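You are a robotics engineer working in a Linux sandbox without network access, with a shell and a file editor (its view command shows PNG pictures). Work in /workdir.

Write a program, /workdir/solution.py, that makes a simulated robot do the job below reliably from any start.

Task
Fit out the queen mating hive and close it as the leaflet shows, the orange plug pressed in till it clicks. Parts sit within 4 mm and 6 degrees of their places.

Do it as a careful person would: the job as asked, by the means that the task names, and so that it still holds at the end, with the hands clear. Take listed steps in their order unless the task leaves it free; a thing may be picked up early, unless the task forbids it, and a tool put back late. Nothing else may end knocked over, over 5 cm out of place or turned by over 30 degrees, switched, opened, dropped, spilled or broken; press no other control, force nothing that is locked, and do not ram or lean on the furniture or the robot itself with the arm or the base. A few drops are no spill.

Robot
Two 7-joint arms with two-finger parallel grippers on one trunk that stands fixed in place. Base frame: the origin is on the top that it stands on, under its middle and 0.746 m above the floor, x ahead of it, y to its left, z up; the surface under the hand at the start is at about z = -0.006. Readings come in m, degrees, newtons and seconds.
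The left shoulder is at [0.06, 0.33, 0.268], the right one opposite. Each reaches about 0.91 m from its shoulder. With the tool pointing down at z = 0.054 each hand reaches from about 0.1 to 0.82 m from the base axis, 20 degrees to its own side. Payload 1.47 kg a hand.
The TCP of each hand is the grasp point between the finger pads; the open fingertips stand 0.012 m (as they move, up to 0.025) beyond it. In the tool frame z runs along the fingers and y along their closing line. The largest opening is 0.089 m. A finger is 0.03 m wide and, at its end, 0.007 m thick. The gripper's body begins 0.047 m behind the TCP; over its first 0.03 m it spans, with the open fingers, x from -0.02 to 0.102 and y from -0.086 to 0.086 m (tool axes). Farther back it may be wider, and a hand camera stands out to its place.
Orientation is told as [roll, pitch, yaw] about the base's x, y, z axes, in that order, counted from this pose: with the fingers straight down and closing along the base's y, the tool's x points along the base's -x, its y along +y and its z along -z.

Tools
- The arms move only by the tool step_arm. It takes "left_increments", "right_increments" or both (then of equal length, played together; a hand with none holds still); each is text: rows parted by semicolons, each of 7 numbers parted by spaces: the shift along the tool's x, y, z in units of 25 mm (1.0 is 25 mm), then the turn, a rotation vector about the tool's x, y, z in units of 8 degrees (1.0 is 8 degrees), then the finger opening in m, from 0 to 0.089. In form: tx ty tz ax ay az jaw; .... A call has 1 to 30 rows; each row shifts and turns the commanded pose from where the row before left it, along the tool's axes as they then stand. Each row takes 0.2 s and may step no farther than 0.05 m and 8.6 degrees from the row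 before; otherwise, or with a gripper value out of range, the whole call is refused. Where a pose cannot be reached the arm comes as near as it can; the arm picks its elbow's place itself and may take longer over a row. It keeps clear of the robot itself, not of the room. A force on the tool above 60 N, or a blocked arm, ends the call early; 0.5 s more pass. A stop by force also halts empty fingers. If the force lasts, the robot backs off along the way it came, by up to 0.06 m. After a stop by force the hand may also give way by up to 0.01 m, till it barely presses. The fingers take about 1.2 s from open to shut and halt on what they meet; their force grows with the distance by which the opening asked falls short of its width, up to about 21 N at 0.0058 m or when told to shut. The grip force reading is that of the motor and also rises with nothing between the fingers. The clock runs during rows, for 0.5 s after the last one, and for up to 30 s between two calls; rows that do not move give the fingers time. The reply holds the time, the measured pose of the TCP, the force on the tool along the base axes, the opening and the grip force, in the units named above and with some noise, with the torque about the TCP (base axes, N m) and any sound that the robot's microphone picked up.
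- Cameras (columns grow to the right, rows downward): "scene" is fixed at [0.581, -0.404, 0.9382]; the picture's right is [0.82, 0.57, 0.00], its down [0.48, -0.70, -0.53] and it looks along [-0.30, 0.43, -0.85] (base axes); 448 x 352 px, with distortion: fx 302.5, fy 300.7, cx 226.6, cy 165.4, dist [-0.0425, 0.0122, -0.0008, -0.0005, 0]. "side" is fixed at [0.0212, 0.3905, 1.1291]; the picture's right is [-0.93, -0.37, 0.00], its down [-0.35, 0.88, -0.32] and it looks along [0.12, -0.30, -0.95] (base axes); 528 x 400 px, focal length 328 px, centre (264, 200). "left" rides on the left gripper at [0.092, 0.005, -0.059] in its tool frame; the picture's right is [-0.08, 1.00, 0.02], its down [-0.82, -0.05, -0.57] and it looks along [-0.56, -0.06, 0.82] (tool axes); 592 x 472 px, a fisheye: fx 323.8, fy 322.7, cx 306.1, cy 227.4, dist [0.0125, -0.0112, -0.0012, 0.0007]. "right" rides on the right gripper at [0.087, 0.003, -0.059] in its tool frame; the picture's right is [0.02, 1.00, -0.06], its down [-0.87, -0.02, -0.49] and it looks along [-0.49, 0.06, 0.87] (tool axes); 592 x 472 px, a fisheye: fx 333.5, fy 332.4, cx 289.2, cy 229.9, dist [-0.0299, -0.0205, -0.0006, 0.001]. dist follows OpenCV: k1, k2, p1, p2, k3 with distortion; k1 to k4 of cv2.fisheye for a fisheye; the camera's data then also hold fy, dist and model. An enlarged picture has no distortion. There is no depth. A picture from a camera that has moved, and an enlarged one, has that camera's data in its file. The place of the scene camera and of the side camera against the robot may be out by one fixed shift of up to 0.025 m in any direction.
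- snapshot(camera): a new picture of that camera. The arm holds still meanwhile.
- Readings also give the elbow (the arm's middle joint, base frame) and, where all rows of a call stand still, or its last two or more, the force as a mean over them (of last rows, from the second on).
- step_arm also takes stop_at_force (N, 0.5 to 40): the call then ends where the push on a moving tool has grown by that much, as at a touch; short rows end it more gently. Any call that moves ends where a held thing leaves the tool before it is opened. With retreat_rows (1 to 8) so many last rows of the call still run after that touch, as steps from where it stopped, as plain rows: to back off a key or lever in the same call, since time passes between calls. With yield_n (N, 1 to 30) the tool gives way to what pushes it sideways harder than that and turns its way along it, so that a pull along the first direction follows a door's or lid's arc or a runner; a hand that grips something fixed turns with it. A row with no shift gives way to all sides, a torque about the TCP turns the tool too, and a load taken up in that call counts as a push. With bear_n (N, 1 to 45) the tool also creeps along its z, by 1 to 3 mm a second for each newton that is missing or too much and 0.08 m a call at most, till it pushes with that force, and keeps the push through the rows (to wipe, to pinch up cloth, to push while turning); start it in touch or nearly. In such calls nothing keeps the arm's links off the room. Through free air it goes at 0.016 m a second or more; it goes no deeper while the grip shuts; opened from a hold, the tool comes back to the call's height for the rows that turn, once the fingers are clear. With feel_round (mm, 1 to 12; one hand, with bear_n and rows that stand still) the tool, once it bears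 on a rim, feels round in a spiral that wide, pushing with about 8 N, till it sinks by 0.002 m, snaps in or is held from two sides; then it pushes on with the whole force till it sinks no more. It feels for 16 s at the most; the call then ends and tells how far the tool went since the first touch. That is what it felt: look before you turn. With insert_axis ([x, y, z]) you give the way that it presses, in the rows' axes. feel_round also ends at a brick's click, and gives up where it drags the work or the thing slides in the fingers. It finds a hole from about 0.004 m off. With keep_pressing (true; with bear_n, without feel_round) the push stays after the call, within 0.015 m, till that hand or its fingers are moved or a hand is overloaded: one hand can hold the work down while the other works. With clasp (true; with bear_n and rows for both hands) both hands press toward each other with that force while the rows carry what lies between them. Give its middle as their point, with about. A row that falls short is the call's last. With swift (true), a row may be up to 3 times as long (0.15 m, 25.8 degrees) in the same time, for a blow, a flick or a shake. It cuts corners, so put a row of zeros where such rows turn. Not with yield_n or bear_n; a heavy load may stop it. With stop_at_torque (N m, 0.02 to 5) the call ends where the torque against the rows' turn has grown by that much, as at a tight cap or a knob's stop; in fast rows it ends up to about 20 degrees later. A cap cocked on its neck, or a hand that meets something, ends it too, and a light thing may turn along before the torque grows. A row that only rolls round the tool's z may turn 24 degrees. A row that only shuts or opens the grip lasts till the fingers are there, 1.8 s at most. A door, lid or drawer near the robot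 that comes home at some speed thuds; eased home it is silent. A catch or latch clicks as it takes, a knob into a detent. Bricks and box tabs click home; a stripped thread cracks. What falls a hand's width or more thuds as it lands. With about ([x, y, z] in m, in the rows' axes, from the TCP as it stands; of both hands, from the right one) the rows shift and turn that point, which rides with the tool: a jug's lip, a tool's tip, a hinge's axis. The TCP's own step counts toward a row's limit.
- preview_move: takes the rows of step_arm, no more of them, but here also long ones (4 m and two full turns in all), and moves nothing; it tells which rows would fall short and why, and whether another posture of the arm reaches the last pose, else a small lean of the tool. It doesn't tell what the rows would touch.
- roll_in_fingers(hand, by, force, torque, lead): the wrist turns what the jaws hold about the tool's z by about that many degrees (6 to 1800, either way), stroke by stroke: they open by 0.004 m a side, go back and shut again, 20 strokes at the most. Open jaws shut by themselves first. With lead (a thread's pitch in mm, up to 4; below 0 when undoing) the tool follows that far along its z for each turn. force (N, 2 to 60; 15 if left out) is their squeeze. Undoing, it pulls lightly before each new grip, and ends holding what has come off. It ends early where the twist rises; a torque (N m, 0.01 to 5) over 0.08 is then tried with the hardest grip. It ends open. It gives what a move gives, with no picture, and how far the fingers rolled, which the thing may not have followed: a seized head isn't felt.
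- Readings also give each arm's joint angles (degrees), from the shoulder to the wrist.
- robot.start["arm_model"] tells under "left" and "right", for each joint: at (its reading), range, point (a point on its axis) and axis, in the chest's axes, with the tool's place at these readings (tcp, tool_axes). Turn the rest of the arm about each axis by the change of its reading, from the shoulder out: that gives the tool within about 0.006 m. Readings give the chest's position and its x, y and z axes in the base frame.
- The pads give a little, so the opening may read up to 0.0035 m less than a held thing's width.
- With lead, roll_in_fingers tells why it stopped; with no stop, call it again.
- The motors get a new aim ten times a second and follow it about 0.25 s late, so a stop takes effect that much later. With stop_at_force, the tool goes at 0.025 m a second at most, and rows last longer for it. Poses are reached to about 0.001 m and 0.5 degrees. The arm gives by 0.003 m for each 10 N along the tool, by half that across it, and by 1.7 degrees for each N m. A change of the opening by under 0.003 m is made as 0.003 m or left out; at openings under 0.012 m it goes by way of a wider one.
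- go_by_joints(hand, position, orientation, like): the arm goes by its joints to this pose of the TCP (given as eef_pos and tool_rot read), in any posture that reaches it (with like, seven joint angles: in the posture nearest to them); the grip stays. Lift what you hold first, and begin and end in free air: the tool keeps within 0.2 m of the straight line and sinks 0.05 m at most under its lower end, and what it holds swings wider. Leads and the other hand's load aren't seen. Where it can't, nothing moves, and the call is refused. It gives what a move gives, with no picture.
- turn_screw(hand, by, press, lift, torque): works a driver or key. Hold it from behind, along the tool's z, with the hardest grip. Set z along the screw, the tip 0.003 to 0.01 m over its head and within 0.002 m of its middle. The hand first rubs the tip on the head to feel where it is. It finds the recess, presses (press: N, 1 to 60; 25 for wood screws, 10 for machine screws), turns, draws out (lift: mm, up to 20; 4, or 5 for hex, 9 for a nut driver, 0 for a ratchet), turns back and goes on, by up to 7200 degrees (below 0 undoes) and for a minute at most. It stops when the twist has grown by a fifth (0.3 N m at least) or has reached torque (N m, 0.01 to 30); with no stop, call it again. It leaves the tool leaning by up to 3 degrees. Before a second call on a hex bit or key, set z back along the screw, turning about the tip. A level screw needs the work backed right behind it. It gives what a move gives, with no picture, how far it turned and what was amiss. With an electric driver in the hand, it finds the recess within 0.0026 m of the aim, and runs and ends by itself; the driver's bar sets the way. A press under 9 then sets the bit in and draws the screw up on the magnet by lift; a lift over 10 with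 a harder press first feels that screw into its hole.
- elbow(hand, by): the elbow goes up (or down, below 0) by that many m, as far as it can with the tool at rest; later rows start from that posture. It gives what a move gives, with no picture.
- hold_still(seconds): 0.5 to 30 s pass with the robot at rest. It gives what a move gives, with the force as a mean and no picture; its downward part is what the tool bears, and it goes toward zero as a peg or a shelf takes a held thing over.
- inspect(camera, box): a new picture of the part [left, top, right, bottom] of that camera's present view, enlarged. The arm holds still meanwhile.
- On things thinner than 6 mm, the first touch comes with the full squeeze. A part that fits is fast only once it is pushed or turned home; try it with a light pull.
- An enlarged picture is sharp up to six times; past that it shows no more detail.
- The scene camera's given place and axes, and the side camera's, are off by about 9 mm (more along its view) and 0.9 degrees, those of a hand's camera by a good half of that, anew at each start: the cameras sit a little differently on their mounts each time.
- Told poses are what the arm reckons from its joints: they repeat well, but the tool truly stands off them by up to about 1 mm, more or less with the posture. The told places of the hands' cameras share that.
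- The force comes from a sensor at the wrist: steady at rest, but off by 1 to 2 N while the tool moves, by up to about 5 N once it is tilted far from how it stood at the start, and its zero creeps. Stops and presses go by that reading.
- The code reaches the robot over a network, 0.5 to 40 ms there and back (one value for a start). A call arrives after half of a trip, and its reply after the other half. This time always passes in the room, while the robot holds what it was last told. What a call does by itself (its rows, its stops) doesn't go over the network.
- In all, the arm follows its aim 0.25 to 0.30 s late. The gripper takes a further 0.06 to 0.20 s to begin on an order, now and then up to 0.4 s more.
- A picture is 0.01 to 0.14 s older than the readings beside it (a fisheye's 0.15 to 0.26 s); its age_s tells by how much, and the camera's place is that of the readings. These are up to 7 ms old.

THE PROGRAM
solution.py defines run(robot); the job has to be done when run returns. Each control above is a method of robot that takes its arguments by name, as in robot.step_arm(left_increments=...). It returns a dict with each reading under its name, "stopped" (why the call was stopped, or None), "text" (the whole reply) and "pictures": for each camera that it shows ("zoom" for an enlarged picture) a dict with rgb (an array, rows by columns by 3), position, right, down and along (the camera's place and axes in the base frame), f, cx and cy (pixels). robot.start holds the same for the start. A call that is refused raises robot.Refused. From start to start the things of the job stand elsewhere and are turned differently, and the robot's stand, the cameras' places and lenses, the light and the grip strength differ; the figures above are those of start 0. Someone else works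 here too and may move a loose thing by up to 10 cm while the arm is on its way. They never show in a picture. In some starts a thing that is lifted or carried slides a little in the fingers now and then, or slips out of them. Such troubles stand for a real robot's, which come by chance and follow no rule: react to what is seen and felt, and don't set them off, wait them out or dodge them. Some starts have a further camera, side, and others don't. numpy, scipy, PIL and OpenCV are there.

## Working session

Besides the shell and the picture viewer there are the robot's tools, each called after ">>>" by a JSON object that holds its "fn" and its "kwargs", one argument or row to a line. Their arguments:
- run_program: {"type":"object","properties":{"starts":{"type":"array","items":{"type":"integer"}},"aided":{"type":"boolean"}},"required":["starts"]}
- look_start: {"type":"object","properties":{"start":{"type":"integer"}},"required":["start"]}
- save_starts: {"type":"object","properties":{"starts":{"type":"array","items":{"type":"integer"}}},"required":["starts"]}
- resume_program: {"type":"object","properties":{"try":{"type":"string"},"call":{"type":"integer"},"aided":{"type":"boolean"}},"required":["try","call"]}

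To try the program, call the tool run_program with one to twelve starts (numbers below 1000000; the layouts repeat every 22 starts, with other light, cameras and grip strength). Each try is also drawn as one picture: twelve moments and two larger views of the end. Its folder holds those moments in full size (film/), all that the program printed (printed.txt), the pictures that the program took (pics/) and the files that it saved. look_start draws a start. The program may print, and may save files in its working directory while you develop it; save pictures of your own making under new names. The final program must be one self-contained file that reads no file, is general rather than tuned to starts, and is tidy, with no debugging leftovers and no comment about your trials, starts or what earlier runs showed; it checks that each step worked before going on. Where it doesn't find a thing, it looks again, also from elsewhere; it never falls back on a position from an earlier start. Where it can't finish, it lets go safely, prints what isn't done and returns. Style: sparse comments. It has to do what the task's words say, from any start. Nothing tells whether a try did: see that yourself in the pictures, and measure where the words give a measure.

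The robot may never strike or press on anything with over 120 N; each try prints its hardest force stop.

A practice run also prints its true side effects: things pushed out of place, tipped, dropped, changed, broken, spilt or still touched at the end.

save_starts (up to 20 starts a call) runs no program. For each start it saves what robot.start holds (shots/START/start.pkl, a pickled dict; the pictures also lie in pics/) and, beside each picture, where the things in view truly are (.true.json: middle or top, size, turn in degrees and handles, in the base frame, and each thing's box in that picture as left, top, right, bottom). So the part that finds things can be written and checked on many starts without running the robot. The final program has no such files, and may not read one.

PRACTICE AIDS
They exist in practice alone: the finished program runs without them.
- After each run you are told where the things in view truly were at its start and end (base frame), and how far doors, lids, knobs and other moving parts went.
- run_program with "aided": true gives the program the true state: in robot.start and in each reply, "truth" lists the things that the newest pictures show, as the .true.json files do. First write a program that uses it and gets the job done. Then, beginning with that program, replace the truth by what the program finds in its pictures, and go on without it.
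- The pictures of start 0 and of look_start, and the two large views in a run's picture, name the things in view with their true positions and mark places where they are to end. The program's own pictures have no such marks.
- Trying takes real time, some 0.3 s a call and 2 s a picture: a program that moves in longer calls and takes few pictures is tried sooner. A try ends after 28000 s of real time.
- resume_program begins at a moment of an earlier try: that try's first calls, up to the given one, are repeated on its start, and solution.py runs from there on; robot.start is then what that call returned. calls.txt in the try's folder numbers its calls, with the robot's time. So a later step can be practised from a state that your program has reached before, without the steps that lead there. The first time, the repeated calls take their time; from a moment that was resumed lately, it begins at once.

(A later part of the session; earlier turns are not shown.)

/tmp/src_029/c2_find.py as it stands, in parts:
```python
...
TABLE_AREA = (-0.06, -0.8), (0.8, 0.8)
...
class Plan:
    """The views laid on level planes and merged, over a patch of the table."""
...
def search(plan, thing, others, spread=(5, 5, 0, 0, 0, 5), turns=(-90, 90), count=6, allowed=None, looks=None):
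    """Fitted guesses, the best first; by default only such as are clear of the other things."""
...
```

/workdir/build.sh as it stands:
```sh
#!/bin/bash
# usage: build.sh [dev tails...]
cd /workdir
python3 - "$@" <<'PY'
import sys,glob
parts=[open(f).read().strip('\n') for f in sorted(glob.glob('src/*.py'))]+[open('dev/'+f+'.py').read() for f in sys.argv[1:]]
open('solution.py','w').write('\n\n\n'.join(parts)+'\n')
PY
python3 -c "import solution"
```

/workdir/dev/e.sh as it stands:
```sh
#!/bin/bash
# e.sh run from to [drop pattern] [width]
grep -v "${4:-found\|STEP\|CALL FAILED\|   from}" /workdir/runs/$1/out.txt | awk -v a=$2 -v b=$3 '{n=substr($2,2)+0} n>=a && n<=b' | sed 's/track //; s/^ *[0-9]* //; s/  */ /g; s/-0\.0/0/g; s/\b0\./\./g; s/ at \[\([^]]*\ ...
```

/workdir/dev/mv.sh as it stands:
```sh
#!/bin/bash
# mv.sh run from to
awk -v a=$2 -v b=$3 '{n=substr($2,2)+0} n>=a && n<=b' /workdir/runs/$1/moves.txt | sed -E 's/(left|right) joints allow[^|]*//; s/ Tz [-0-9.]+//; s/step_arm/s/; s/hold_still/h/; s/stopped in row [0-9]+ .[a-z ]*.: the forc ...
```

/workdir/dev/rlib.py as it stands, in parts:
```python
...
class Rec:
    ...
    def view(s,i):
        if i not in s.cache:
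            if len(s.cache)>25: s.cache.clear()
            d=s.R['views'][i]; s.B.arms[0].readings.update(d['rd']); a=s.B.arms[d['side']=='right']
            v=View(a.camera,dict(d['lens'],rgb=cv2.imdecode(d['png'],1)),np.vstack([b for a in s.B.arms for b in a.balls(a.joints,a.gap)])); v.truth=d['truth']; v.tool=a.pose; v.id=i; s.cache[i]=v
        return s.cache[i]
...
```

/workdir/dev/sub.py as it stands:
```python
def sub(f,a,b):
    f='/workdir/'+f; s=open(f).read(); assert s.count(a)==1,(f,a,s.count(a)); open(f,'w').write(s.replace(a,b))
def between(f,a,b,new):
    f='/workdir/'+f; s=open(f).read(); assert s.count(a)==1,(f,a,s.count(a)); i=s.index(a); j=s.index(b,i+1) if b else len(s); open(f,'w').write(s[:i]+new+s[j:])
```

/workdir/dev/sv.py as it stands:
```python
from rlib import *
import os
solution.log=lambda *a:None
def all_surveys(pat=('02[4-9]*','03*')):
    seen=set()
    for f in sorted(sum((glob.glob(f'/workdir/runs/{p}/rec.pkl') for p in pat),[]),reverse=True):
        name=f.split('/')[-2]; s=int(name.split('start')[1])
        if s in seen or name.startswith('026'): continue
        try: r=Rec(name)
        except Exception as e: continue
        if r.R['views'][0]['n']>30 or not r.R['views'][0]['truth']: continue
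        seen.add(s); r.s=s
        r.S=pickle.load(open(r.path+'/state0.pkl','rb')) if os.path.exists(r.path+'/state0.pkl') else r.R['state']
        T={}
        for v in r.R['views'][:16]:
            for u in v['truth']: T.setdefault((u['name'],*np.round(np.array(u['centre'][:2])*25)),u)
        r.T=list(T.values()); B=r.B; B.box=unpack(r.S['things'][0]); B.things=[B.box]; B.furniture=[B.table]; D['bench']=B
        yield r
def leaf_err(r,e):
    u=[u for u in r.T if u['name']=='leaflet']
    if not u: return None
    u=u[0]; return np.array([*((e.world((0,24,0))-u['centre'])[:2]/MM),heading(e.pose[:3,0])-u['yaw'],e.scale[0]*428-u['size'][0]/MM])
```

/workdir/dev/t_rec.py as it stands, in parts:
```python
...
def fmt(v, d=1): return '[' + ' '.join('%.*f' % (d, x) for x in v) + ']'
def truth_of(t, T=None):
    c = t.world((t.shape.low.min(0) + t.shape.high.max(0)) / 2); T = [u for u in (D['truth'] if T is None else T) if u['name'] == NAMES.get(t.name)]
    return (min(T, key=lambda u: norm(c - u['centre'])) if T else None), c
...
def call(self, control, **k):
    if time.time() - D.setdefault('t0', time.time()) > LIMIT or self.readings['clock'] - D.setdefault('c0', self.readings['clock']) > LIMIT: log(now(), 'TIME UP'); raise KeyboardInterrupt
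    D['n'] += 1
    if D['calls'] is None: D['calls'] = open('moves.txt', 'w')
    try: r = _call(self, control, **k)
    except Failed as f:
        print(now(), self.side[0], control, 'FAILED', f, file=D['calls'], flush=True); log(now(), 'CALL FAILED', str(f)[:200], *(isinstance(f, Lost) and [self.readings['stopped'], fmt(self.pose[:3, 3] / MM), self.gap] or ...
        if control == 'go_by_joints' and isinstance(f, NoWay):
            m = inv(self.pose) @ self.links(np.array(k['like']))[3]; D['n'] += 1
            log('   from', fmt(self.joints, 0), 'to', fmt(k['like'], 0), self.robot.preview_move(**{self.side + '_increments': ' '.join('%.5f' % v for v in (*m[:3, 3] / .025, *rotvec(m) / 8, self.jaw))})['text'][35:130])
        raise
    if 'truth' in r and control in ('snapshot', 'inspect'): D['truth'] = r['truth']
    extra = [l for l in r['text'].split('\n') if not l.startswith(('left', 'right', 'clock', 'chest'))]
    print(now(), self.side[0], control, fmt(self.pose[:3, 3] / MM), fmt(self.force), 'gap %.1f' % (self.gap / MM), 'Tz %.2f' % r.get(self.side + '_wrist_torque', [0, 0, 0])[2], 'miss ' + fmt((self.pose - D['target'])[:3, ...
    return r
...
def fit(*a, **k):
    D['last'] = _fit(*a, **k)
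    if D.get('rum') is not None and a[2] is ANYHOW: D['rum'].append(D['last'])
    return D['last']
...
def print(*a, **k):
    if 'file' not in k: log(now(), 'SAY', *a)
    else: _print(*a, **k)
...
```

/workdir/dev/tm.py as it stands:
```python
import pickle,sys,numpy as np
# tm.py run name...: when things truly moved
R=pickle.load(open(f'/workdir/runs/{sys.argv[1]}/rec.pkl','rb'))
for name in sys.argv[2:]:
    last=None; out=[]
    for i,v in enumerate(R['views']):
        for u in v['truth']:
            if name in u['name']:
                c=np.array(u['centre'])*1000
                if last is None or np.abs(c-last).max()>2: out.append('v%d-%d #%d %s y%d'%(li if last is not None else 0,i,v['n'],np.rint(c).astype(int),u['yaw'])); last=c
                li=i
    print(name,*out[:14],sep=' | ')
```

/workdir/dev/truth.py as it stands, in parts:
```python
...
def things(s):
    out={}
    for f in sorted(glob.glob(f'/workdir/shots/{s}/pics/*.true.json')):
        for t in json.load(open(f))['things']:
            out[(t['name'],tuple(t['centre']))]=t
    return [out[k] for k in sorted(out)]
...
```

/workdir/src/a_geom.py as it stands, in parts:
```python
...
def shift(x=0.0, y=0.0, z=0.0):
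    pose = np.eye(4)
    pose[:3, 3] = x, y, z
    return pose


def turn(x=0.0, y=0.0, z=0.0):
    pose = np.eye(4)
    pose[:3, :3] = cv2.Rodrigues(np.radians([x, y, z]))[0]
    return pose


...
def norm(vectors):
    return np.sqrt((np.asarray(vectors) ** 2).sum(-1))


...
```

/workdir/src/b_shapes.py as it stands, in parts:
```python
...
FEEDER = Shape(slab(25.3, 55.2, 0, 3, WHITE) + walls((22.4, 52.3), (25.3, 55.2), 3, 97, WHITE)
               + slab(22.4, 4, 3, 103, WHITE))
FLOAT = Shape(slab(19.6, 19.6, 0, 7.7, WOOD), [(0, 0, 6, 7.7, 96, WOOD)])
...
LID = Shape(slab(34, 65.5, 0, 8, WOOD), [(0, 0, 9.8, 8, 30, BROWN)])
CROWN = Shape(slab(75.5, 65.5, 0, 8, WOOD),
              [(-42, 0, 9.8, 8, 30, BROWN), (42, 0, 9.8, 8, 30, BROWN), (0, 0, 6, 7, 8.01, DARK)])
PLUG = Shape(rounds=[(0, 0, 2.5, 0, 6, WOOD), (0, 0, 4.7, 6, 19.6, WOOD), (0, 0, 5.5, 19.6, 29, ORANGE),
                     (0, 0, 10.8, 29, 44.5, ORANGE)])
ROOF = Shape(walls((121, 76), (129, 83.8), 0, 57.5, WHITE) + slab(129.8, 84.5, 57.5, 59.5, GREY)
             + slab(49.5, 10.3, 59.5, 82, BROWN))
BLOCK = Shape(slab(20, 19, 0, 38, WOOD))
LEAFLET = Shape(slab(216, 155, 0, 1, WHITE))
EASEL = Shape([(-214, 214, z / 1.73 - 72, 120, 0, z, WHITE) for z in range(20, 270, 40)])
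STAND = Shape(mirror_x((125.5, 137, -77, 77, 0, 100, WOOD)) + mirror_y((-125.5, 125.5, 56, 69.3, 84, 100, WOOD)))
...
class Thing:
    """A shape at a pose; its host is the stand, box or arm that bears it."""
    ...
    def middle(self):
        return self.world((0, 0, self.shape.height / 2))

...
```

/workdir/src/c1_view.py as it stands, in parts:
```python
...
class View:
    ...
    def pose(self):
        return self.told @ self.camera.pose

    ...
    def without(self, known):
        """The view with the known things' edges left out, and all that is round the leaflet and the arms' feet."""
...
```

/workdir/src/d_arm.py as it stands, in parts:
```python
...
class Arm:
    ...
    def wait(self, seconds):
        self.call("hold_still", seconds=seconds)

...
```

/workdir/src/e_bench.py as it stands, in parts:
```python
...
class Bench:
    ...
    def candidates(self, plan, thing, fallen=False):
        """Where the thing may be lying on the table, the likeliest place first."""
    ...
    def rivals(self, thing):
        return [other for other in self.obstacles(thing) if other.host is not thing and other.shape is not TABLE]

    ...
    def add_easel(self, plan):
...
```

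```bash
cd /workdir && python3 - <<'E'
import sys; sys.path.insert(0,'dev')
from sub import *
between('src/e_bench.py','    def add_easel','    def add_hanging','''    def add_easel(self, plan):
        def behind_box(guess):
            return guess.middle[0] > self.box.middle[0] + 0.2 and abs(guess.middle[1] - self.box.middle[1]) < 0.25

        spread, found = (15, 40, 8, 0, 0, 3, 4, 4), []
        for scale in (0.94, 0.98, 1.02):
            leaflet = Thing("leaflet", LEAFLET, shift(z=self.level + 0.136 * scale) @ turn(x=60), scale)
            found += search(plan, leaflet, self.things, spread, (-120, -60), 6, behind_box)[:3]
        seen = max((fit(guess, plan.views, spread, self.things) for guess in found), key=lambda seen: seen.score)
        foot = shift(z=self.level - seen.pose[2, 3]) @ seen.pose @ turn(x=-60)
        self.furniture.append(Thing("leaflet", EASEL, foot, seen.scale[0]))
        self.furniture[-1].score = seen.score

''')
E
./build.sh t_common t_rec; cd dev; cat > r35.py <<'E'
from sv import *
sc=[]
for r in all_surveys():
    B=r.B; V=[r.view(i) for i in range(8)]; B.add_easel(Plan(V,*TABLE_AREA,0.004)); e=leaf_err(r,B.furniture[-1]); sc.append(B.furniture[-1].score)
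    if np.abs(e).max()>8: print(r.s,'L%d'%(r.s%22),fmt(e,0),'%.2f'%sc[-1])
print(np.sort(sc))
E
time python3 r35.py
```

```text
[0.41 0.53 0.54 0.55 0.57 0.59 0.59 0.59 0.6  0.6  0.6  0.63 0.63 0.64 0.64 0.66 0.67 0.67 0.68 0.68 0.68 0.68 0.69 0.7  0.7  0.71 0.71 0.72 0.73 0.73 0.73 0.73 0.73 0.75 0.75 0.75 0.77 0.77 0.77
 0.77 0.78 0.78 0.78 0.78 0.79 0.79 0.8  0.8  0.81]
real	3m34.582s
user	5m3.909s
sys	0m0.614s
```

```bash
cd /workdir && python3 - <<'E'
import sys; sys.path.insert(0,'dev')
from sub import *
between('src/e_bench.py','        seen = max((fit(guess, plan.views, spread','    def add_hanging','''        found = sorted((fit(guess, plan.views, spread, self.things) for guess in found), key=lambda seen: -seen.score)
        for seen in found[:1]:
            foot = shift(z=self.level - seen.pose[2, 3]) @ seen.pose @ turn(x=-60)
            self.furniture.append(Thing("leaflet", EASEL, foot, seen.scale[0]))

''')
E
./build.sh t_common t_rec; cd dev; cat > r36.py <<'E'
from sv import *
part,mode=int(sys.argv[1]),sys.argv[2]
for n,r in enumerate(all_surveys()):
    if n%2!=part or sys.argv[3:] and str(r.s) not in sys.argv[3:]: continue
    B=r.B; V=[r.view(i) for i in range(8)]; coarse,fine=Plan(V,*TABLE_AREA,0.004),Plan(V,*TABLE_AREA,0.002); B.add_easel(coarse); out=[]
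    for name,shape in (('roof',ROOF),('stand',STAND),("crown board", CROWN), ("lid", LID), ("feeder", FEEDER), ("float", FLOAT),("float", FLOAT), ("plug", PLUG),('plug block',BLOCK)):
        if name=='float' and B.things[-1].name!='float' and mode!='old':
            if mode=='more': V=V+[r.view(i) for i in range(8,16)]
            fine=Plan([v.without(B.rivals(B.table)) for v in V],*TABLE_AREA,0.002)
        F=B.candidates(coarse if shape in(ROOF,STAND) else fine,Thing(name,shape,shift(z=B.level),B.box.scale))
        def ok(t):
            u,c=truth_of(t,r.T); return u is not None and norm(c-u['centre'])<0.009
        good=[i for i,t in enumerate(F) if ok(t)]; bad=[t.score for t in F if not ok(t)]+[0]
        if not good or good[0]>0 or F[good[0]].score<bad[0]+0.06: out.append('%s rank %s %.2f/%.2f'%(name,good[:1],F[good[0]].score if good else 0,bad[0]))
        if good: B.things.append(F[good[0]])
    print(r.s,'L%d'%(r.s%22),*out,sep=' | ',flush=True)
E
export OMP_NUM_THREADS=1 OPENBLAS_NUM_THREADS=1; (python3 r36.py 0 old > /tmp/a0.txt 2>&1 & python3 r36.py 1 old > /tmp/a1.txt 2>&1; wait); cat /tmp/a0.txt /tmp/a1.txt | grep "rank\|Error"
```

```text
Still running in the background as job /tmp/bash_jobs.1000/b58b88605a99 (pid 11696).
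```

```bash
cd /workdir && dev/e.sh 030_start155 180 820 "found\|CALL FAILED\|   from" 140; dev/mv.sh 030_start155 660 690 100
```

```text
#185 27 box .62 d [.3 .0 0] [.0 .0 .1] err [.3 .1 -1.2] y0.3 t0/0 
#185 28 feeder .71 d [.1 0 0] [.0 .0 .0] err [.9 .4 -.4] y0.5 t0/0 
#185 29 float .47 d [.2 .3 2.1] [.0 .4 -.4] err [.2 .2 -.9] y0.1 t0/0 
#185 STEP 3 excluder
#185 PLAN 3 excluder right to box slant 15/15 drop 8 cost 1.3 
#190 30 excluder .68 d [-.2 1.2 -.6] [.2 -.3 .1] err [-.3 .6 -1.1] y0.1 t1/0 
#193 31 excluder .51 d [-.6 -.7 -.8] [-.6 .3 0] err [-.9 -.2 -1.9] y0.1 t1/0 
#203 SAY excluder: the excluder is pinched in the stand
#208 PLAN 4 excluder left to box slant 15/15 drop 8 cost 3.0 pull 10.8 at [-27 65 129] slant 20
#233 32 excluder .62 d [1.3 .8 -.1] [.7 .3 -.2] err [.5 .6 -2.0] y-.1 t0/0 
#236 33 excluder .59 d [.1 -.8 -.1] [-.9 -.1 .1] err [.6 -.2 -2.1] y0 t1/0 
#326 34 excluder .56 d [.1 -.4 -.9] [-.4 .2 -.4] err [1.3 -.3 -1.3] y-.4 t1/1 
#329 35 excluder .55 d [-.1 -.1 -.2] [-.1 -.1 0] err [1.2 -.4 -1.4] y-.4 t1/1 
#420 36 excluder .59 d [.4 -1.0 -.7] [-1.2 .1 -.1] err [.9 -1.0 -1.6] y-.1 t2/1 
#423 37 excluder .58 d [.3 -.3 -.4] [-.1 -.2 0] err [1.3 -1.3 -2.0] y-.2 t2/1 
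#515 38 excluder .59 d [.2 1.5 -.6] [1.7 -.3 -.2] err [.9 .8 -1.6] y-.5 t0/1 
#518 39 excluder .59 d [.3 .1 -.3] [.1 -.1 .1] err [1.2 .8 -1.8] y-.5 t0/1 
#599 40 excluder .40 d [.8 -.5 -.2] [-.2 .4 .0] err [1.4 1.2 -1.3] y0.4 t1/2 
#602 41 excluder .49 d [-1.5 .1 -.6] [0 -1.1 -.1] err [-.2 1.3 -2.0] y0.3 t1/2 
#649 SAY excluder: the left arm has no clear way
#653 PLAN 5 excluder left to box slant 16/15 drop 8 cost 1.3 
#660 42 box .58 d [-.1 .3 0] [.0 0 .1] err [.2 .4 -1.2] y0.3 t0/0 
#660 43 excluder held .15 d [-.1 1.0 0] [.5 0 -1.2] err [.9 -15.5 -3.6] y-1.1 t1/28 
#664 44 box .61 d [-.3 -.2 0] [.0 0 0] err [-.1 .2 -1.2] y0.3 t0/0 
#664 45 excluder held .16 d [.0 .2 0] [.2 .0 -.3] err [1.4 -15.7 -3.1] y-1.8 t0/28 
#691 46 box .58 d [.2 .3 0] [.0 0 .0] err [.1 .5 -1.2] y0.3 t0/0 
#691 47 excluder held .11 d [7.4 .2 -2.5] [.3 -8.0 .1] err [1.3 -27.4 -8.1] y-1.6 t7/35 NOT SEEN
#714 48 box .52 d [2.6 -.4 0] [.0 0 -.2] err [2.7 .1 -1.2] y0.2 t0/0 
#714 49 excluder held .12 d [3.6 .2 -1.7] [.2 -5.0 .1] err [1.5 -28.6 -8.9] y-1.6 t5/40 NOT SEEN
#735 SAY excluder: the excluder does not go in
#737 PLAN 6 excluder left to box slant 15/15 drop 8 cost 1.3 
#742 50 box .57 d [-2.5 .7 0] [.0 0 .2] err [.2 .7 -1.2] y0.4 t0/0 
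#742 51 excluder held .20 d [0 .4 0] [.7 0 .1] err [1.8 -26.3 -8.9] y-.9 t1/43 
#746 52 box .61 d [-.2 -.2 0] [.0 0 .0] err [0 .5 -1.2] y0.4 t0/0 
#746 53 excluder held .16 d [.0 .1 0] [.2 0 .1] err [1.8 -26.4 -8.4] y-.7 t0/43 
#770 54 box .56 d [0 .3 0] [.0 0 .0] err [-.1 .8 -1.2] y0.4 t0/0 
#770 55 excluder held .13 d [2.8 .4 -1.0] [.4 -4.0 -.2] err [1.7 -30.1 -9.9] y-1.4 t4/44 NOT SEEN
#795 56 box .59 d [-.1 .3 0] [.0 0 .0] err [-.1 .1 -1.2] y0.4 t0/0 
#795 57 excluder held .15 d [1.7 .4 .1] [.5 -3.2 -.1] err [1.5 -28.9 -9.5] y-.7 t3/44 
#816 SAY excluder: the excluder does not go in
#818 PLAN 7 excluder left to box slant 15/12 drop 8 cost 1.2 
2615 #660 l snapshot [389.7 -52.4 306.8] [-0.6 0.5 -1.2] gap 10.2 taken
2617 #661 l s [389.6 -52.4 281.0] [-0.8 0.4 -1.3] gap 10.2 miss [0.3 -0.2 -0.6]0.2 
2618 #662 l s [388.8 -51.8 257.2] [-0.6 0.4 -0.7] gap 10.2 miss [-0.5 0.4 0.6]0.2 
2620 #663 l h [388.9 -51.7 257.3] [-0.6 0.5 -0.8] gap 10.2 
2620 #664 l snapshot [388.9 -51.7 257.3] [-0.6 0.5 -0.8] gap 10.2 taken
2620 #665 l s [388.9 -51.7 257.2] [-0.9 0.5 -0.7] gap 10.2 miss [-0.1 0.4 0.3]0.1 
2621 #666 l s [389.1 -53.2 256.9] [-0.7 0.1 -1.3] gap 10.2 miss [0.1 -1.1 0.0]0.4 
2622 #667 l s [389.2 -51.7 257.1] [-0.7 0.5 -0.9] gap 10.2 miss [0.2 0.9 0.4]0.3 
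2626 #668 l s [389.0 -53.2 222.7] [-0.7 -0.3 -0.2] gap 10.2 miss [0.0 -0.8 69.9]0.3 TOUCH
2627 #669 l s [388.8 -50.9 223.8] [-0.5 -2.2 2.0] gap 10.2 miss [-0.2 0.1 1.8]0.5 
2628 #670 l s [388.9 -51.2 222.9] [-0.8 -0.8 0.1] gap 10.2 miss [-0.1 0.5 70.1]0.6 TOUCH
2629 #671 l s [388.8 -52.7 222.3] [-0.8 -0.3 -0.2] gap 10.2 miss [-0.2 1.0 0.3]0.3 
2630 #672 l s [388.4 -52.4 222.1] [-0.7 0.3 -1.2] gap 10.2 miss [-0.6 0.6 69.3]0.3 TOUCH
2631 #673 l s [390.5 -53.0 222.3] [-0.6 0.4 -1.0] gap 10.2 miss [0.1 -0.6 0.3]0.4 
2632 #674 l s [390.8 -52.8 221.4] [-0.8 -0.5 -0.2] gap 10.2 miss [1.1 -0.4 68.6]0.3 TOUCH
2634 #675 l s [388.0 -52.5 222.1] [-0.4 0.4 -1.0] gap 10.2 miss [0.5 -0.2 0.1]0.4 
2635 #676 l s [388.1 -53.3 221.1] [-0.7 -0.4 -0.4] gap 10.2 miss [-0.1 -1.0 68.3]0.4 TOUCH
2636 #677 l s [386.7 -51.2 222.5] [-0.6 0.8 -1.2] gap 10.2 miss [-0.9 1.1 0.5]0.5 
2637 #678 l s [387.3 -52.0 221.5] [-0.3 -0.1 -0.4] gap 10.2 miss [-1.0 0.3 68.7]0.3 TOUCH
2638 #679 l s [391.1 -51.1 222.5] [-0.6 0.4 -1.1] gap 10.2 miss [0.6 1.3 0.5]0.3 
2639 #680 l s [390.3 -51.8 221.8] [-0.3 -0.3 -0.3] gap 10.2 miss [0.6 0.6 69.0]0.7 TOUCH
2640 #681 l s [389.4 -50.6 222.4] [0.7 -1.9 1.5] gap 10.2 miss [0.3 -0.9 0.4]0.4 
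2641 #682 l s [388.8 -50.3 222.4] [-0.8 -1.4 0.5] gap 10.2 miss [-0.2 0.7 69.6]0.4 TOUCH
2643 #683 l s [389.1 -54.3 221.6] [-0.8 0.3 -1.5] gap 10.2 miss [0.2 0.7 -0.4]0.3 
2644 #684 l s [389.4 -55.3 219.0] [-1.0 -0.1 -0.5] gap 10.2 miss [0.4 -1.6 66.2]0.3 TOUCH
2646 #685 l s [389.4 -51.8 257.5] [-0.6 0.5 -1.2] gap 10.2 miss [0.4 0.6 0.8]0.5 
2648 #686 r go_by_joints [348.9 -281.6 416.9] [0.1 -0.5 0.9] gap 59.5 
2650 #687 r go_by_joints [145.3 -122.9 382.7] [-0.5 -0.5 1.4] gap 59.5 
2651 #688 l h [389.0 -51.9 256.9] [-0.3 0.6 -1.5] gap 10.2 
2651 #689 l snapshot [389.0 -51.9 256.9] [-0.3 0.6 -1.5] gap 10.2 taken
2652 #690 r h [145.7 -122.8 382.8] [-0.5 -0.5 1.8] gap 59.5 
```

```bash
cd /workdir && grep -A1 "CALL FAILED" runs/030_start155/out.txt | cut -c1-120 | head -6; awk '{n=substr($2,2)+0} n>=628 && n<=658' runs/030_start155/moves.txt | sed 's/step_arm/s/; s/hold_still/h/; s/miss.*\]//' | cut -c1-100
```

```text
2605 #654 CALL FAILED go_by_joints was refused: it found no way there; nothing moved
   from [72 59 -17 26 -1 86 -118] to [59 28 -8 69 6 74 5] 
2503 #628 l h [386.5 -327.2 212.4] [2.1 0.0 -11.0] gap 10.2 Tz -0.03  
2514 #629 l h [386.4 -327.2 212.7] [2.5 0.1 -10.7] gap 10.2 Tz -0.01  
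2524 #630 l h [386.5 -327.2 213.1] [2.4 0.2 -9.9] gap 10.2 Tz -0.03  
2525 #631 l s [386.5 -326.9 213.2] [2.5 0.2 -12.4] gap 10.2 Tz -0.03 0.2 
2528 #632 l h [386.5 -326.5 213.3] [2.7 -0.3 -11.8] gap 10.2 Tz -0.03  
2538 #633 l h [386.5 -326.5 213.8] [2.6 -0.2 -11.3] gap 10.2 Tz -0.04  
2549 #634 l h [386.5 -326.9 214.4] [2.7 -0.2 -10.5] gap 10.2 Tz -0.03  
2559 #635 l h [386.5 -326.8 214.8] [2.8 -0.5 -10.1] gap 10.2 Tz -0.01  
2560 #636 l s [386.0 -326.5 214.8] [2.4 -1.4 -10.3] gap 10.9 Tz 0.17 0.1 
2562 #637 l h [386.0 -326.5 214.8] [2.5 -1.3 -10.4] gap 10.9 Tz 0.13  
2573 #638 l h [386.3 -326.5 215.2] [2.1 -0.9 -10.4] gap 10.9 Tz 0.13  
2583 #639 l h [385.0 -325.5 219.1] [0.0 -0.2 2.1] gap 10.2 Tz 0.01  
2584 #640 l s [385.0 -325.5 219.1] [0.3 -0.2 2.2] gap 10.2 Tz 0.01 0.5 
2587 #641 l h [385.0 -325.5 219.1] [0.3 -0.1 2.1] gap 10.2 Tz 0.00  
2588 #642 l s [384.8 -325.0 220.4] [-0.8 0.2 -1.5] gap 10.2 Tz -0.02 0.1 
2588 #643 l h [384.6 -325.1 221.3] [-0.5 0.2 -1.2] gap 10.2 Tz -0.02  
2590 #644 l s [384.7 -323.9 229.0] [-0.6 0.2 -1.2] gap 10.2 Tz -0.01 0.3 
2591 #645 l s [394.0 -322.8 190.9] [10.3 -0.9 11.0] gap 10.2 Tz 0.02 1.7 
2592 #646 r s [318.1 -449.8 122.7] [-2.1 -0.6 2.8] gap 0.0 Tz 0.05 0.1 stopped in row 2 (right hand)
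2596 #647 r s [317.4 -449.5 190.1] [-0.6 -0.5 1.1] gap 0.0 Tz 0.03 0.1 
2597 #648 r s [317.5 -449.6 189.6] [-0.3 -0.5 1.3] gap 59.5 Tz 0.03 0.0 
2599 #649 r go_by_joints [281.2 -646.1 425.4] [-0.5 -0.8 1.0] gap 59.5 Tz 0.01  
2600 #650 r s [281.4 -645.7 425.3] [-0.5 -0.7 0.9] gap 59.5 Tz 0.01 0.1 
2603 #651 l s [393.6 -320.8 246.6] [-0.4 0.5 -1.4] gap 10.2 Tz -0.03 0.1 
2604 #652 l s [393.0 -319.6 250.9] [-0.4 0.2 -1.6] gap 10.2 Tz -0.01 0.0 
2605 #653 l s [392.2 -317.4 260.4] [-0.4 0.5 -1.5] gap 10.2 Tz -0.03 0.2 
2605 #654 l go_by_joints FAILED go_by_joints was refused: it found no way there; nothing moved
2607 #656 l go_by_joints [345.5 -163.7 401.4] [-0.5 0.6 -1.6] gap 10.2 Tz -0.03  
2609 #657 l go_by_joints [217.0 22.4 430.4] [-0.4 0.3 -1.1] gap 10.2 Tz -0.02  
2614 #658 l go_by_joints [389.5 -52.5 306.5] [-0.7 0.7 -1.6] gap 10.2 Tz 0.00  
```

```bash
cd /workdir && dev/e.sh 030_start160 270 300 "found\|STEP" 140;  dev/e.sh 030_start160 319 325 "found\|STEP" 140; dev/e.sh 030_start160 780 1060 "found\|STEP\|frame\|lid\|float\|feeder" 140; echo; dev/e.sh 030_start162 186 192 "found" 140; dev/e.sh 030_start162 600 850 "found\|STEP\|frame\|lid\|float\|feeder" 140
```

```text
#275 30 float .41 d [-.1 .1 -.3] [-.1 -.1 -.5] err [.3 -.8 1.0] y1.1 t0/0 
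#278 31 float .57 d [0 .2 -.5] [.5 0 .1] err [.2 -.7 .5] y1.2 t1/0 
#283 SAY float: the float is not between the fingers
#319 SAY excluder: the excluder is pinched in the stand
#324 PLAN 5 excluder right to box slant 15/15 drop 9 cost 11.6 pull 2.7 
#839 41 box .07 d [2.5 3.5 .0] [0 .0 1.2] err [-2.8 -79.9 -1.1] y-2.3 t0/0 NOT SEEN
#839 42 excluder held .09 d [0 -.2 0] [0 0 .3] err [-7.7 21.7 -1.4] y-4.0 t0/27 NOT SEEN
#845 43 box .07 d [-.7 3.4 .0] [.0 0 .8] err [-6.1 -80.0 -1.1] y-2.8 t0/0 NOT SEEN
#845 44 box .05 d [5.2 3.9 .0] [.0 0 -.9] err [-.7 -79.5 -1.1] y-4.4 t0/0 NOT SEEN
#845 45 excluder held .09 d [6.4 -.3 5.4] [-.2 -3.6 .1] err [-7.0 28.2 4.1] y-3.1 t4/27 NOT SEEN
#845 SAY excluder: the box is not where it was
#891 CALL FAILED the excluder slipped out of the fingers stopped (right hand): the held thing left the tool; the commanded pose is now the m
#891 SAY excluder: the excluder slipped out of the fingers
#913 46 box .04 d [6.8 5.5 .0] [0 .0 -1.9] err [.6 -77.9 -1.1] y-5.5 t0/0 NOT SEEN
#913 47 stand .05 d [-3.5 -8.1 0] [.0 0 .2] err [23.5 69.6 -32.8] y3.7 t0/172 NOT SEEN
#913 RUMMAGE excluder True views 84-88 top .42 [142.1 619.2 17.5] y6.5 t2/119 at [490 -24 43] 28s
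#913 PLAN 6 excluder right to box slant 2/0 drop 7 cost 1.8 
#919 49 excluder .25 d [-2.3 1.4 .0] [0 0 .0] err [139.7 620.7 17.5] y6.5 t2/119 
#922 50 excluder .18 d [1.1 -.5 .0] [0 .0 1.0] err [140.8 620.1 17.5] y7.5 t2/119 NOT SEEN
#922 SAY excluder: the excluder is not where it was
#940 51 box .06 d [10.0 -5.9 .0] [.0 0 1.2] err [4.7 -89.3 -1.1] y-2.4 t0/0 NOT SEEN
#940 52 roof .44 d [.7 6.8 0] [0 0 .4] err [-.1 -1.4 -.6] y0.5 t0/0 
#940 RUMMAGE excluder True views 91-95 top .31 [101.6 610.8 43.2] y5.9 t139/119 at [450 -32 68] 30s
#983 56 stand .07 d [-7.3 .1 .0] [0 0 -5.1] err [19.8 77.8 -32.8] y-1.6 t0/172 NOT SEEN
#983 RUMMAGE excluder False views 104-108 top .26 [12.2 94.9 -29.7] y-31.7 t88/119 at [360 -548 -5] 29s
#1000 60 stand .06 d [-7.8 -7.7 .0] [0 .0 -4.6] err [19.2 70.0 -32.8] y-1.1 t0/172 NOT SEEN
#1000 RUMMAGE excluder False views 109-113 top .20 [-25.9 43.3 40.2] y0.3 t153/119 at [322 -600 65] 28s
#1016 64 stand .08 d [-3.2 5.0 0] [.0 .0 0] err [23.8 82.7 -32.8] y3.5 t0/172 NOT SEEN
#1016 RUMMAGE excluder False views 114-118 top .28 [-.6 -.9 1.6] y1.1 t122/119 at [347 -644 27] 28s
#1033 66 box .06 d [8.8 6.4 0] [.0 .0 .6] err [3.3 -77.0 -1.1] y-2.9 t0/0 NOT SEEN
#1033 RUMMAGE excluder True views 119-123 top .29 [98.8 618.5 60.5] y5.9 t38/119 at [447 -25 86] 28s
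#1053 70 stand .06 d [-7.9 -7.1 .0] [0 .0 .1] err [19.1 70.6 -32.8] y3.6 t0/172 NOT SEEN
#1053 RUMMAGE excluder False views 124-128 top .26 [-14.4 132.1 58.5] y30.8 t100/119 at [334 -511 83] 28s
#1053 PLAN 7 NONE
#1053 SAY excluder: the excluder cannot be gripped where it lay

#186 SAY excluder: the excluder is pinched in the stand
#191 PLAN 4 excluder right to box slant 1/0 drop 5 cost 11.4 pull 2.7 
#672 36 box .12 d [4.2 3.1 0] [0 0 -1.2] err [-.6 -13.4 -1.2] y-6.5 t0/0 NOT SEEN
#672 37 excluder held .14 d [-.1 -.5 -.1] [-.2 .0 0] err [2.7 -4.3 -.7] y-.2 t0/5 NOT SEEN
#678 38 box .12 d [-2.5 .8 0] [.0 0 2.0] err [-6.5 -16.2 -1.2] y-3.3 t0/0 NOT SEEN
#678 39 box .10 d [3.4 5.5 .0] [.0 .0 -.9] err [-1.3 -11.0 -1.2] y-6.2 t0/0 NOT SEEN
#678 40 excluder held .24 d [-2.1 -.2 .4] [.2 .5 .0] err [3.2 -2.1 -1.0] y-.1 t0/4 
#678 SAY excluder: the box is not where it was
#700 PLAN 5 excluder right to box slant 1/1 drop 6 cost 1.6 
#705 41 box .13 d [-4.3 -2.3 .0] [0 0 1.2] err [-5.5 -16.8 -1.2] y-3.0 t0/0 NOT SEEN
#705 42 excluder held .12 d [-.1 -.3 -.1] [.2 .0 -.5] err [-6.5 6.2 -1.5] y-.9 t0/12 NOT SEEN
#711 43 box .13 d [-4.4 -2.1 0] [0 0 1.1] err [-5.7 -16.6 -1.2] y-3.1 t0/0 NOT SEEN
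#711 44 box .14 d [-1.2 5.5 0] [0 0 2.5] err [-2.1 -9.2 -1.2] y-1.7 t0/0 NOT SEEN
#711 45 excluder held .17 d [2.1 .3 -.1] [.5 -2.2 -.2] err [-7.1 4.0 -1.7] y-.7 t3/12 
#711 SAY excluder: the box is not where it was
#733 PLAN 6 excluder right to box slant 1/1 drop 5 cost 1.4 
#738 46 box .49 d [-2.8 1.8 0] [0 .0 .2] err [-.2 -1.3 -1.2] y0.0 t0/0 
#738 47 excluder held .20 d [.0 .8 .1] [.0 0 .8] err [-5.1 19.3 -13.1] y-4.6 t0/29 
#742 48 box .49 d [.2 .2 0] [0 0 0] err [.0 -1.1 -1.2] y0.0 t0/0 
#742 49 excluder held .20 d [.0 -.1 .0] [.2 0 .0] err [-4.7 19.7 -13.2] y-3.7 t0/29 
#769 50 box .28 d [-1.0 -2.2 0] [.0 0 1.9] err [2.5 5.6 -1.2] y-.1 t0/0 NOT SEEN
#769 51 box .28 d [-.4 -1.1 0] [0 0 2.0] err [3.1 6.7 -1.2] y0.0 t0/0 NOT SEEN
#769 52 excluder held .13 d [-2.8 .1 -3.2] [0 .5 .1] err [-8.6 29.8 -21.5] y-5.0 t1/42 NOT SEEN
#794 53 box .26 d [-1.5 -3.3 0] [.0 0 2.0] err [2.0 5.4 -1.2] y0.0 t0/0 NOT SEEN
#794 54 box .26 d [-1.0 -2.0 0] [0 0 2.1] err [2.6 6.8 -1.2] y0.1 t0/0 NOT SEEN
#794 55 excluder held .12 d [-.8 .2 -3.2] [.4 .4 -.1] err [-8.0 27.2 -19.5] y-1.9 t1/40 NOT SEEN
#815 SAY excluder: the excluder does not go in
#818 PLAN 7 excluder right to box slant 2/1 drop 5 cost 1.4 
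#823 56 box .19 d [-1.0 -1.5 0] [0 0 3.5] err [4.9 14.2 -1.2] y-.5 t0/0 NOT SEEN
#823 57 excluder held .15 d [0 .3 .0] [.3 .0 -.1] err [-5.0 16.4 -3.5] y0 t0/23 
#829 58 box .16 d [-.6 -.3 0] [.0 0 3.3] err [5.2 15.3 -1.2] y-.7 t0/0 NOT SEEN
#829 59 box .12 d [-1.2 -5.0 .0] [0 0 1.3] err [4.1 10.7 -1.2] y-2.6 t0/0 NOT SEEN
#829 60 excluder held .13 d [-.1 -.4 -7.4] [.0 2.6 -.5] err [-5.4 16.8 -11.7] y-.5 t3/23 NOT SEEN
#829 SAY excluder: the box is not where it was
#831 CALL FAILED the excluder slipped out of the fingers stopped (right hand): the held thing left the tool; the commanded pose is now the m
#831 SAY excluder: the excluder slipped out of the fingers
```

```bash
cd /workdir && cat > dev/m2.sh <<'E'
#!/bin/bash
awk -v a=$2 -v b=$3 '{n=substr($2,2)+0} n>=a && n<=b' /workdir/runs/$1/moves.txt | sed 's/step_arm/s/; s/hold_still/h/; s/go_by_joints/J/; s/miss.*\][0-9.]*//; s/stopped in row.*/STOP/; s/ gap//; s/ Tz//; s/[0-9.]* times;.*//; s/  */ /g; s/\(\[[-0-9]*\)\.[0-9] \([-0-9]*\)\.[0-9] /\1 \2 /' | cut -c1-${4:-90}
E
chmod +x dev/m2.sh; dev/m2.sh 030_start160 822 850;  python3 dev/tm.py 030_start160 "frame stand" "hive box"; dev/m2.sh 030_start162 655 675; python3 dev/tm.py 030_start162 "frame stand" "hive box"; dev/e.sh 030_start162 191 600 | tail -4;  dev/e.sh 030_start160 325 800 | tail -4
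```

```text
4750 #822 r h [390 -344 200.9] [0.7 2.8 -1.4] 10.8 0.10 
4750 #823 r s [391 -343 202.5] [0.1 2.2 -1.7] 10.8 0.09 
4753 #824 r h [391 -343 202.7] [0.4 2.9 -1.3] 10.8 0.10 
4754 #825 r s [391 -343 203.6] [0.7 2.4 -1.5] 10.8 0.17 
4756 #826 r h [391 -343 203.7] [0.8 2.8 -1.4] 10.8 0.16 
4757 #827 r s [390 -344 205.9] [0.5 2.2 -1.9] 10.8 0.16 
4759 #828 r h [390 -344 206.0] [0.7 2.3 -1.0] 10.8 0.14 
4760 #829 r s [390 -344 208.1] [0.5 2.0 -2.7] 10.8 0.14 
4761 #830 r h [390 -344 208.6] [0.9 2.8 -1.1] 10.8 0.14 
4762 #831 r s [390 -344 214.6] [0.5 2.2 -2.1] 10.8 0.14 
4763 #832 r h [390 -344 215.8] [0.8 2.5 -1.1] 10.8 0.14 
4764 #833 r s [391 -344 227.2] [0.8 2.6 -1.5] 10.8 0.12 
4765 #834 r h [390 -343 227.5] [0.6 3.2 -0.3] 10.8 0.09 
4767 #835 r s [390 -344 242.2] [0.5 2.7 -3.1] 11.1 0.11 
4768 #836 r s [390 -344 310.1] [1.4 2.6 -3.4] 11.1 0.12 
4771 #837 r J [397 -125 308.9] [0.8 0.4 -1.6] 11.9 0.14 
4772 #838 r h [397 -125 308.8] [0.0 0.2 -1.8] 11.9 0.14 
4772 #839 r snapshot [397 -125 308.8] [0.0 0.2 -1.8] 11.9 0.00 taken
4774 #840 l J [449 271 412.6] [0.4 -1.1 1.4] 59.9 0.04 
4776 #841 l J [174 -60 413.1] [0.4 -0.6 0.6] 59.9 0.04 
4778 #842 r h [397 -125 308.9] [-0.1 0.7 -1.6] 11.6 0.15 
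4778 #843 r snapshot [397 -125 308.9] [-0.1 0.7 -1.6] 11.6 0.00 taken
4779 #844 l h [174 -60 413.3] [0.6 -0.5 0.9] 59.9 0.02 
4779 #845 l inspect [174 -60 413.3] [0.6 -0.5 0.9] 59.9 0.00 
4780 #846 l s [174 -60 413.3] [0.6 -0.7 0.7] 59.9 0.04 
4783 #847 r J [281 -645 423.8] [0.1 2.4 -2.9] 12.4 0.00 
4784 #848 l J [337 -122 405.5] [0.2 -0.8 1.2] 59.9 0.01 
4785 #849 l h [337 -122 405.7] [0.0 -1.1 1.4] 59.9 0.01 
4785 #850 l inspect [337 -122 405.7] [0.0 -1.1 1.4] 59.9 0.00 
frame stand | v0-0 #7 [ 385 -434   43] y-92 | v68-69 #839 [ 350 -197  137] y-167 | v69-70 #843 [ 355 -198  132] y-165 | v71-72 #850 [ 243 -658  227] y117 | v72-73 #854 [ 244 -661  225] y118 | v74-75 #861 [ 245 -664  221] y124 | v77-78 #873 [ 247 -667  218] y129 | v81-82 #887 [ 125 -615  272] y-153 | v82-83 #890 [ 462 -580  265] y-85 | v83-84 #899 [ 357 -513   75] y84
hive box | v0-0 #7 [ 354 -139   60] y1 | v68-69 #839 [360 -56  60] y5
4163 #655 r h [495 -416 194.7] [0.9 0.6 -2.1] 10.5 0.04 
4164 #656 r s [495 -414 195.7] [0.7 0.1 -3.3] 10.5 0.06 
4167 #657 r h [495 -414 196.4] [1.1 1.1 -1.9] 10.5 0.08 
4167 #658 r s [495 -416 197.6] [0.9 0.5 -1.9] 10.5 0.03 
4170 #659 r h [495 -416 197.5] [0.7 0.3 -2.1] 10.5 0.05 
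4171 #660 r s [496 -414 199.6] [0.7 0.9 -2.2] 10.5 0.00 
4173 #661 r h [496 -414 199.6] [0.8 1.5 -1.7] 10.5 0.04 
4174 #662 r s [496 -415 201.7] [0.4 0.1 -2.5] 10.5 0.07 
4175 #663 r h [496 -415 201.9] [0.4 0.1 -2.0] 10.5 0.05 
4176 #664 r s [495 -415 207.9] [0.6 0.4 -2.9] 10.5 0.06 
4177 #665 r h [496 -415 208.4] [0.7 1.0 -1.8] 10.5 0.01 
4178 #666 r s [496 -415 221.5] [0.5 0.7 -3.0] 10.9 0.03 
4179 #667 r h [496 -415 221.8] [0.8 1.2 -1.9] 10.9 0.04 
4181 #668 r s [496 -415 235.8] [0.5 0.6 -3.8] 10.9 0.05 
4182 #669 r s [496 -415 311.1] [0.7 0.2 -3.7] 10.9 0.05 
4184 #670 r J [489 -180 310.1] [-0.1 -0.4 -2.5] 11.2 -0.02 
4185 #671 r h [490 -180 310.7] [1.3 -0.2 -2.1] 11.2 0.12 
4185 #672 r inspect [490 -180 310.7] [1.3 -0.2 -2.1] 11.2 0.00 
4188 #673 l J [480 314 405.0] [-1.1 0.7 -1.5] 60.1 -0.06 
4191 #674 l J [272 -64 395.9] [-1.1 0.9 -1.4] 60.1 -0.03 
4192 #675 r h [490 -180 310.8] [1.7 -0.6 -1.8] 10.9 0.13 
frame stand | v0-0 #6 [ 467 -508   49] y-89 | v44-45 #672 [ 529 -236  141] y-30 | v45-46 #676 [ 528 -235  138] y-30 | v47-48 #683 [ 244 -683  241] y-104 | v48-49 #686 [ 246 -677  237] y-104 | v49-50 #689 [ 248 -670  234] y-103 | v50-51 #692 [ 251 -659  229] y-103 | v51-52 #696 [ 252 -655  227] y-103 | v52-53 #700 [ 253 -652  226] y-103 | v53-54 #705 [ 532 -222  124] y-27 | v56-57 #716 [ 258 -658  223] y-96 | v57-58 #719 [ 258 -654  223] y-96 | v59-60 #725 [ 259 -647  221] y-96 | v61-62 #733 [ 260 -643  220] y-95
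hive box | v0-0 #6 [ 429 -199   65] y-30 | v44-45 #672 [ 434 -183   65] y-25 | v53-54 #705 [ 436 -169   65] y-21 | v62-63 #738 [ 434 -166   65] y-21 | v64-65 #767 [ 431 -175   65] y-19 | v68-69 #823 [ 429 -183   65] y-17
#194 32 excluder .70 d [1.1 -.3 -.3] [.1 -.2 .1] err [-.7 -2.3 -1.4] y-.1 t1/0 
#197 33 excluder .55 d [-.6 0 .2] [-.2 .1 .0] err [-1.2 -2.3 -1.3] y-.1 t1/0 
#445 34 excluder .52 d [.4 .3 -.5] [.4 .2 0] err [-.8 -.8 -1.0] y-.2 t1/1 
#448 35 excluder .55 d [-.5 -.6 -.6] [-.8 .2 .1] err [-1.4 -1.4 -1.6] y-.1 t1/1 
#327 37 excluder .67 d [.5 -.1 -.5] [.1 -.1 .0] err [-.4 .1 -1.1] y-.3 t1/0 
#330 38 excluder .55 d [-.7 .3 .2] [-.1 .2 0] err [-1.0 .4 -.9] y-.4 t1/0 
#570 39 excluder .60 d [.0 .4 .4] [.4 .2 .0] err [-.6 -.6 -1.1] y-.3 t1/1 
#573 40 excluder .61 d [-.2 .4 -.1] [.2 .2 .0] err [-.7 -.3 -1.2] y-.3 t1/1 
```

```bash
cd /workdir && dev/m2.sh 030_start162 178 186; echo; dev/m2.sh 030_start162 200 206; echo; dev/m2.sh 030_start162 438 458; echo;  dev/m2.sh 030_start162 459 654 | awk 'NR%12==0';  dev/m2.sh 030_start162 680 682; dev/m2.sh 030_start162 835 840; cat /tmp/a0.txt /tmp/a1.txt | grep -c .;  cat /tmp/a0.txt /tmp/a1.txt | grep "rank\|Error"
```

```text
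 327 #178 r h [496 -416 169.9] [-0.4 0.1 -0.2] 59.5 0.02 
 327 #179 r inspect [496 -416 169.9] [-0.4 0.1 -0.2] 59.5 0.00 
 328 #180 r s [495 -415 168.5] [-0.2 -0.1 -0.4] 18.0 0.02 
 331 #181 r s [495 -416 129.3] [-0.3 -0.1 -0.1] 18.0 0.02 
 332 #182 r h [495 -416 129.6] [-0.2 -0.2 -0.2] 18.0 0.02 
 334 #183 r s [495 -416 129.6] [-0.4 0.0 -0.2] 10.5 -0.03 
 334 #184 r s [495 -416 131.5] [-0.5 0.0 -3.3] 10.5 -0.02 
 336 #185 r h [495 -416 131.8] [-0.7 -0.3 -3.2] 10.5 -0.04 
 336 #186 r s [496 -416 129.7] [0.6 0.4 -0.6] 10.5 0.06 

 365 #200 r s [496 -417 128.5] [-0.4 -0.3 -0.4] 18.0 0.01 
 366 #201 r s [496 -417 129.5] [-0.3 0.0 -0.3] 18.0 0.02 
 367 #202 r s [496 -415 128.4] [-0.7 0.2 -0.5] 18.0 0.02 
 368 #203 r h [496 -416 128.3] [-0.5 0.1 -0.5] 18.0 0.02 
 369 #204 r s [496 -416 129.2] [-0.6 -0.2 -0.2] 10.5 -0.03 
 370 #205 r s [496 -416 129.2] [-0.4 -0.1 -2.4] 10.5 0.00 
 373 #206 r h [496 -416 129.3] [-1.0 -0.2 -2.9] 10.5 -0.02 

2404 #438 r h [496 -416 164.1] [0.8 0.4 -2.6] 10.5 0.02 
2415 #439 r h [496 -416 164.1] [0.6 0.4 -2.6] 10.5 0.02 
2425 #440 r h [496 -416 164.1] [0.7 0.3 -2.5] 10.5 0.02 
2436 #441 r h [496 -416 164.1] [0.8 0.5 -2.6] 10.5 0.02 
2437 #442 r s [496 -416 165.1] [0.6 0.2 -0.2] 14.9 0.02 
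2439 #443 r s [496 -415 200.3] [0.9 0.4 -0.4] 14.9 0.01 
2440 #444 r h [496 -415 200.0] [0.9 0.2 -0.4] 14.9 0.02 
2440 #445 r inspect [496 -415 200.0] [0.9 0.2 -0.4] 14.9 0.00 
2441 #446 r s [496 -416 203.3] [0.8 0.3 -0.5] 57.3 0.02 
2442 #447 r h [496 -416 203.0] [0.7 0.2 -0.5] 59.5 0.02 
2442 #448 r inspect [496 -416 203.0] [0.7 0.2 -0.5] 59.5 0.00 
2443 #449 r s [497 -414 202.5] [0.8 0.2 -0.4] 18.0 0.01 
2446 #450 r s [495 -417 162.4] [0.8 0.2 -0.1] 18.0 0.02 
2447 #451 r s [496 -416 162.9] [0.8 0.3 0.0] 18.0 0.02 
2447 #452 r s [496 -416 162.9] [0.7 0.1 -0.1] 18.0 0.02 
2448 #453 r s [495 -415 162.9] [0.8 0.1 -0.1] 18.0 0.02 
2449 #454 r h [495 -415 162.7] [0.8 0.1 -0.2] 18.0 0.02 
2451 #455 r s [495 -415 162.7] [0.8 -0.1 -0.1] 10.5 0.00 
2451 #456 r s [495 -415 162.7] [1.0 -0.1 -2.2] 10.5 0.02 
2454 #457 r h [495 -415 162.9] [0.6 0.1 -2.7] 10.5 -0.01 
2464 #458 r h [495 -415 162.9] [0.6 0.3 -2.3] 10.5 0.00 

2563 #470 r s [495 -416 166.0] [0.7 0.2 -3.8] 10.5 0.02 
2681 #482 r h [496 -416 166.6] [0.9 0.5 -1.9] 10.5 0.02 
2772 #494 r h [495 -414 169.5] [1.0 0.7 -2.7] 10.5 0.01 
2880 #506 r h [495 -415 170.8] [0.7 0.6 -2.7] 10.5 0.01 
2989 #518 r h [496 -415 172.2] [0.2 0.6 -2.7] 10.5 -0.01 
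3097 #530 r h [495 -416 173.9] [0.2 0.5 -2.5] 10.5 0.03 
3206 #542 r h [496 -415 175.5] [0.4 0.8 -1.9] 10.5 0.02 
3296 #554 r h [495 -415 178.0] [0.4 0.7 -2.6] 10.5 0.02 
3405 #566 r h [496 -415 179.6] [0.2 0.6 -2.4] 10.5 0.02 
3513 #578 r h [495 -415 181.7] [0.5 0.6 -2.4] 10.5 0.03 
3622 #590 r h [495 -415 183.1] [0.6 0.4 -2.3] 10.5 0.04 
3712 #602 r h [495 -415 185.6] [0.9 0.4 -2.5] 10.5 0.05 
3803 #614 r h [495 -415 188.6] [0.4 0.0 -2.6] 10.5 0.08 
3920 #626 r s [495 -416 190.4] [1.0 -0.3 -2.9] 10.5 0.10 
4038 #638 r h [495 -416 190.4] [0.8 0.7 -2.3] 10.5 0.06 
4146 #650 r h [495 -415 191.8] [0.6 0.4 -1.8] 10.5 0.04 
4197 #680 r J [280 -645 425.4] [0.8 0.2 -3.7] 11.2 0.05 
4199 #681 l J [361 -144 393.1] [-0.9 0.8 -1.5] 60.1 0.00 
4200 #682 l h [361 -144 393.2] [-1.4 0.9 -1.3] 60.1 0.01 
4393 #835 l J [280 646 424.6] [-2.0 0.2 -1.0] 60.1 -0.01 
4394 #836 r J [400 -268 430.7] [0.9 0.3 0.0] 59.5 0.06 
4397 #837 r J [561 -311 332.8] [0.6 0.4 0.7] 59.5 0.06 
4398 #838 r h [560 -311 332.7] [0.6 0.3 0.8] 59.5 0.06 
4398 #839 r inspect [560 -311 332.7] [0.6 0.3 0.8] 59.5 0.00 
4400 #840 r J [405 -317 430.4] [1.1 0.4 0.3] 59.5 0.06 
36
170 | L16 | plug block rank [1] 0.30/0.31
165 | L11 | plug block rank [0] 0.27/0.21
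160 | L6 | plug block rank [0] 0.31/0.30
136 | L4 | plug block rank [1] 0.31/0.62
114 | L4 | plug block rank [1] 0.34/0.36
172 | L18 | float rank [] 0.00/0.12
168 | L14 | plug block rank [1] 0.39/0.49
120 | L10 | plug block rank [1] 0.30/0.30
89 | L1 | plug block rank [2] 0.31/0.34
74 | L8 | plug block rank [0] 0.40/0.36
```

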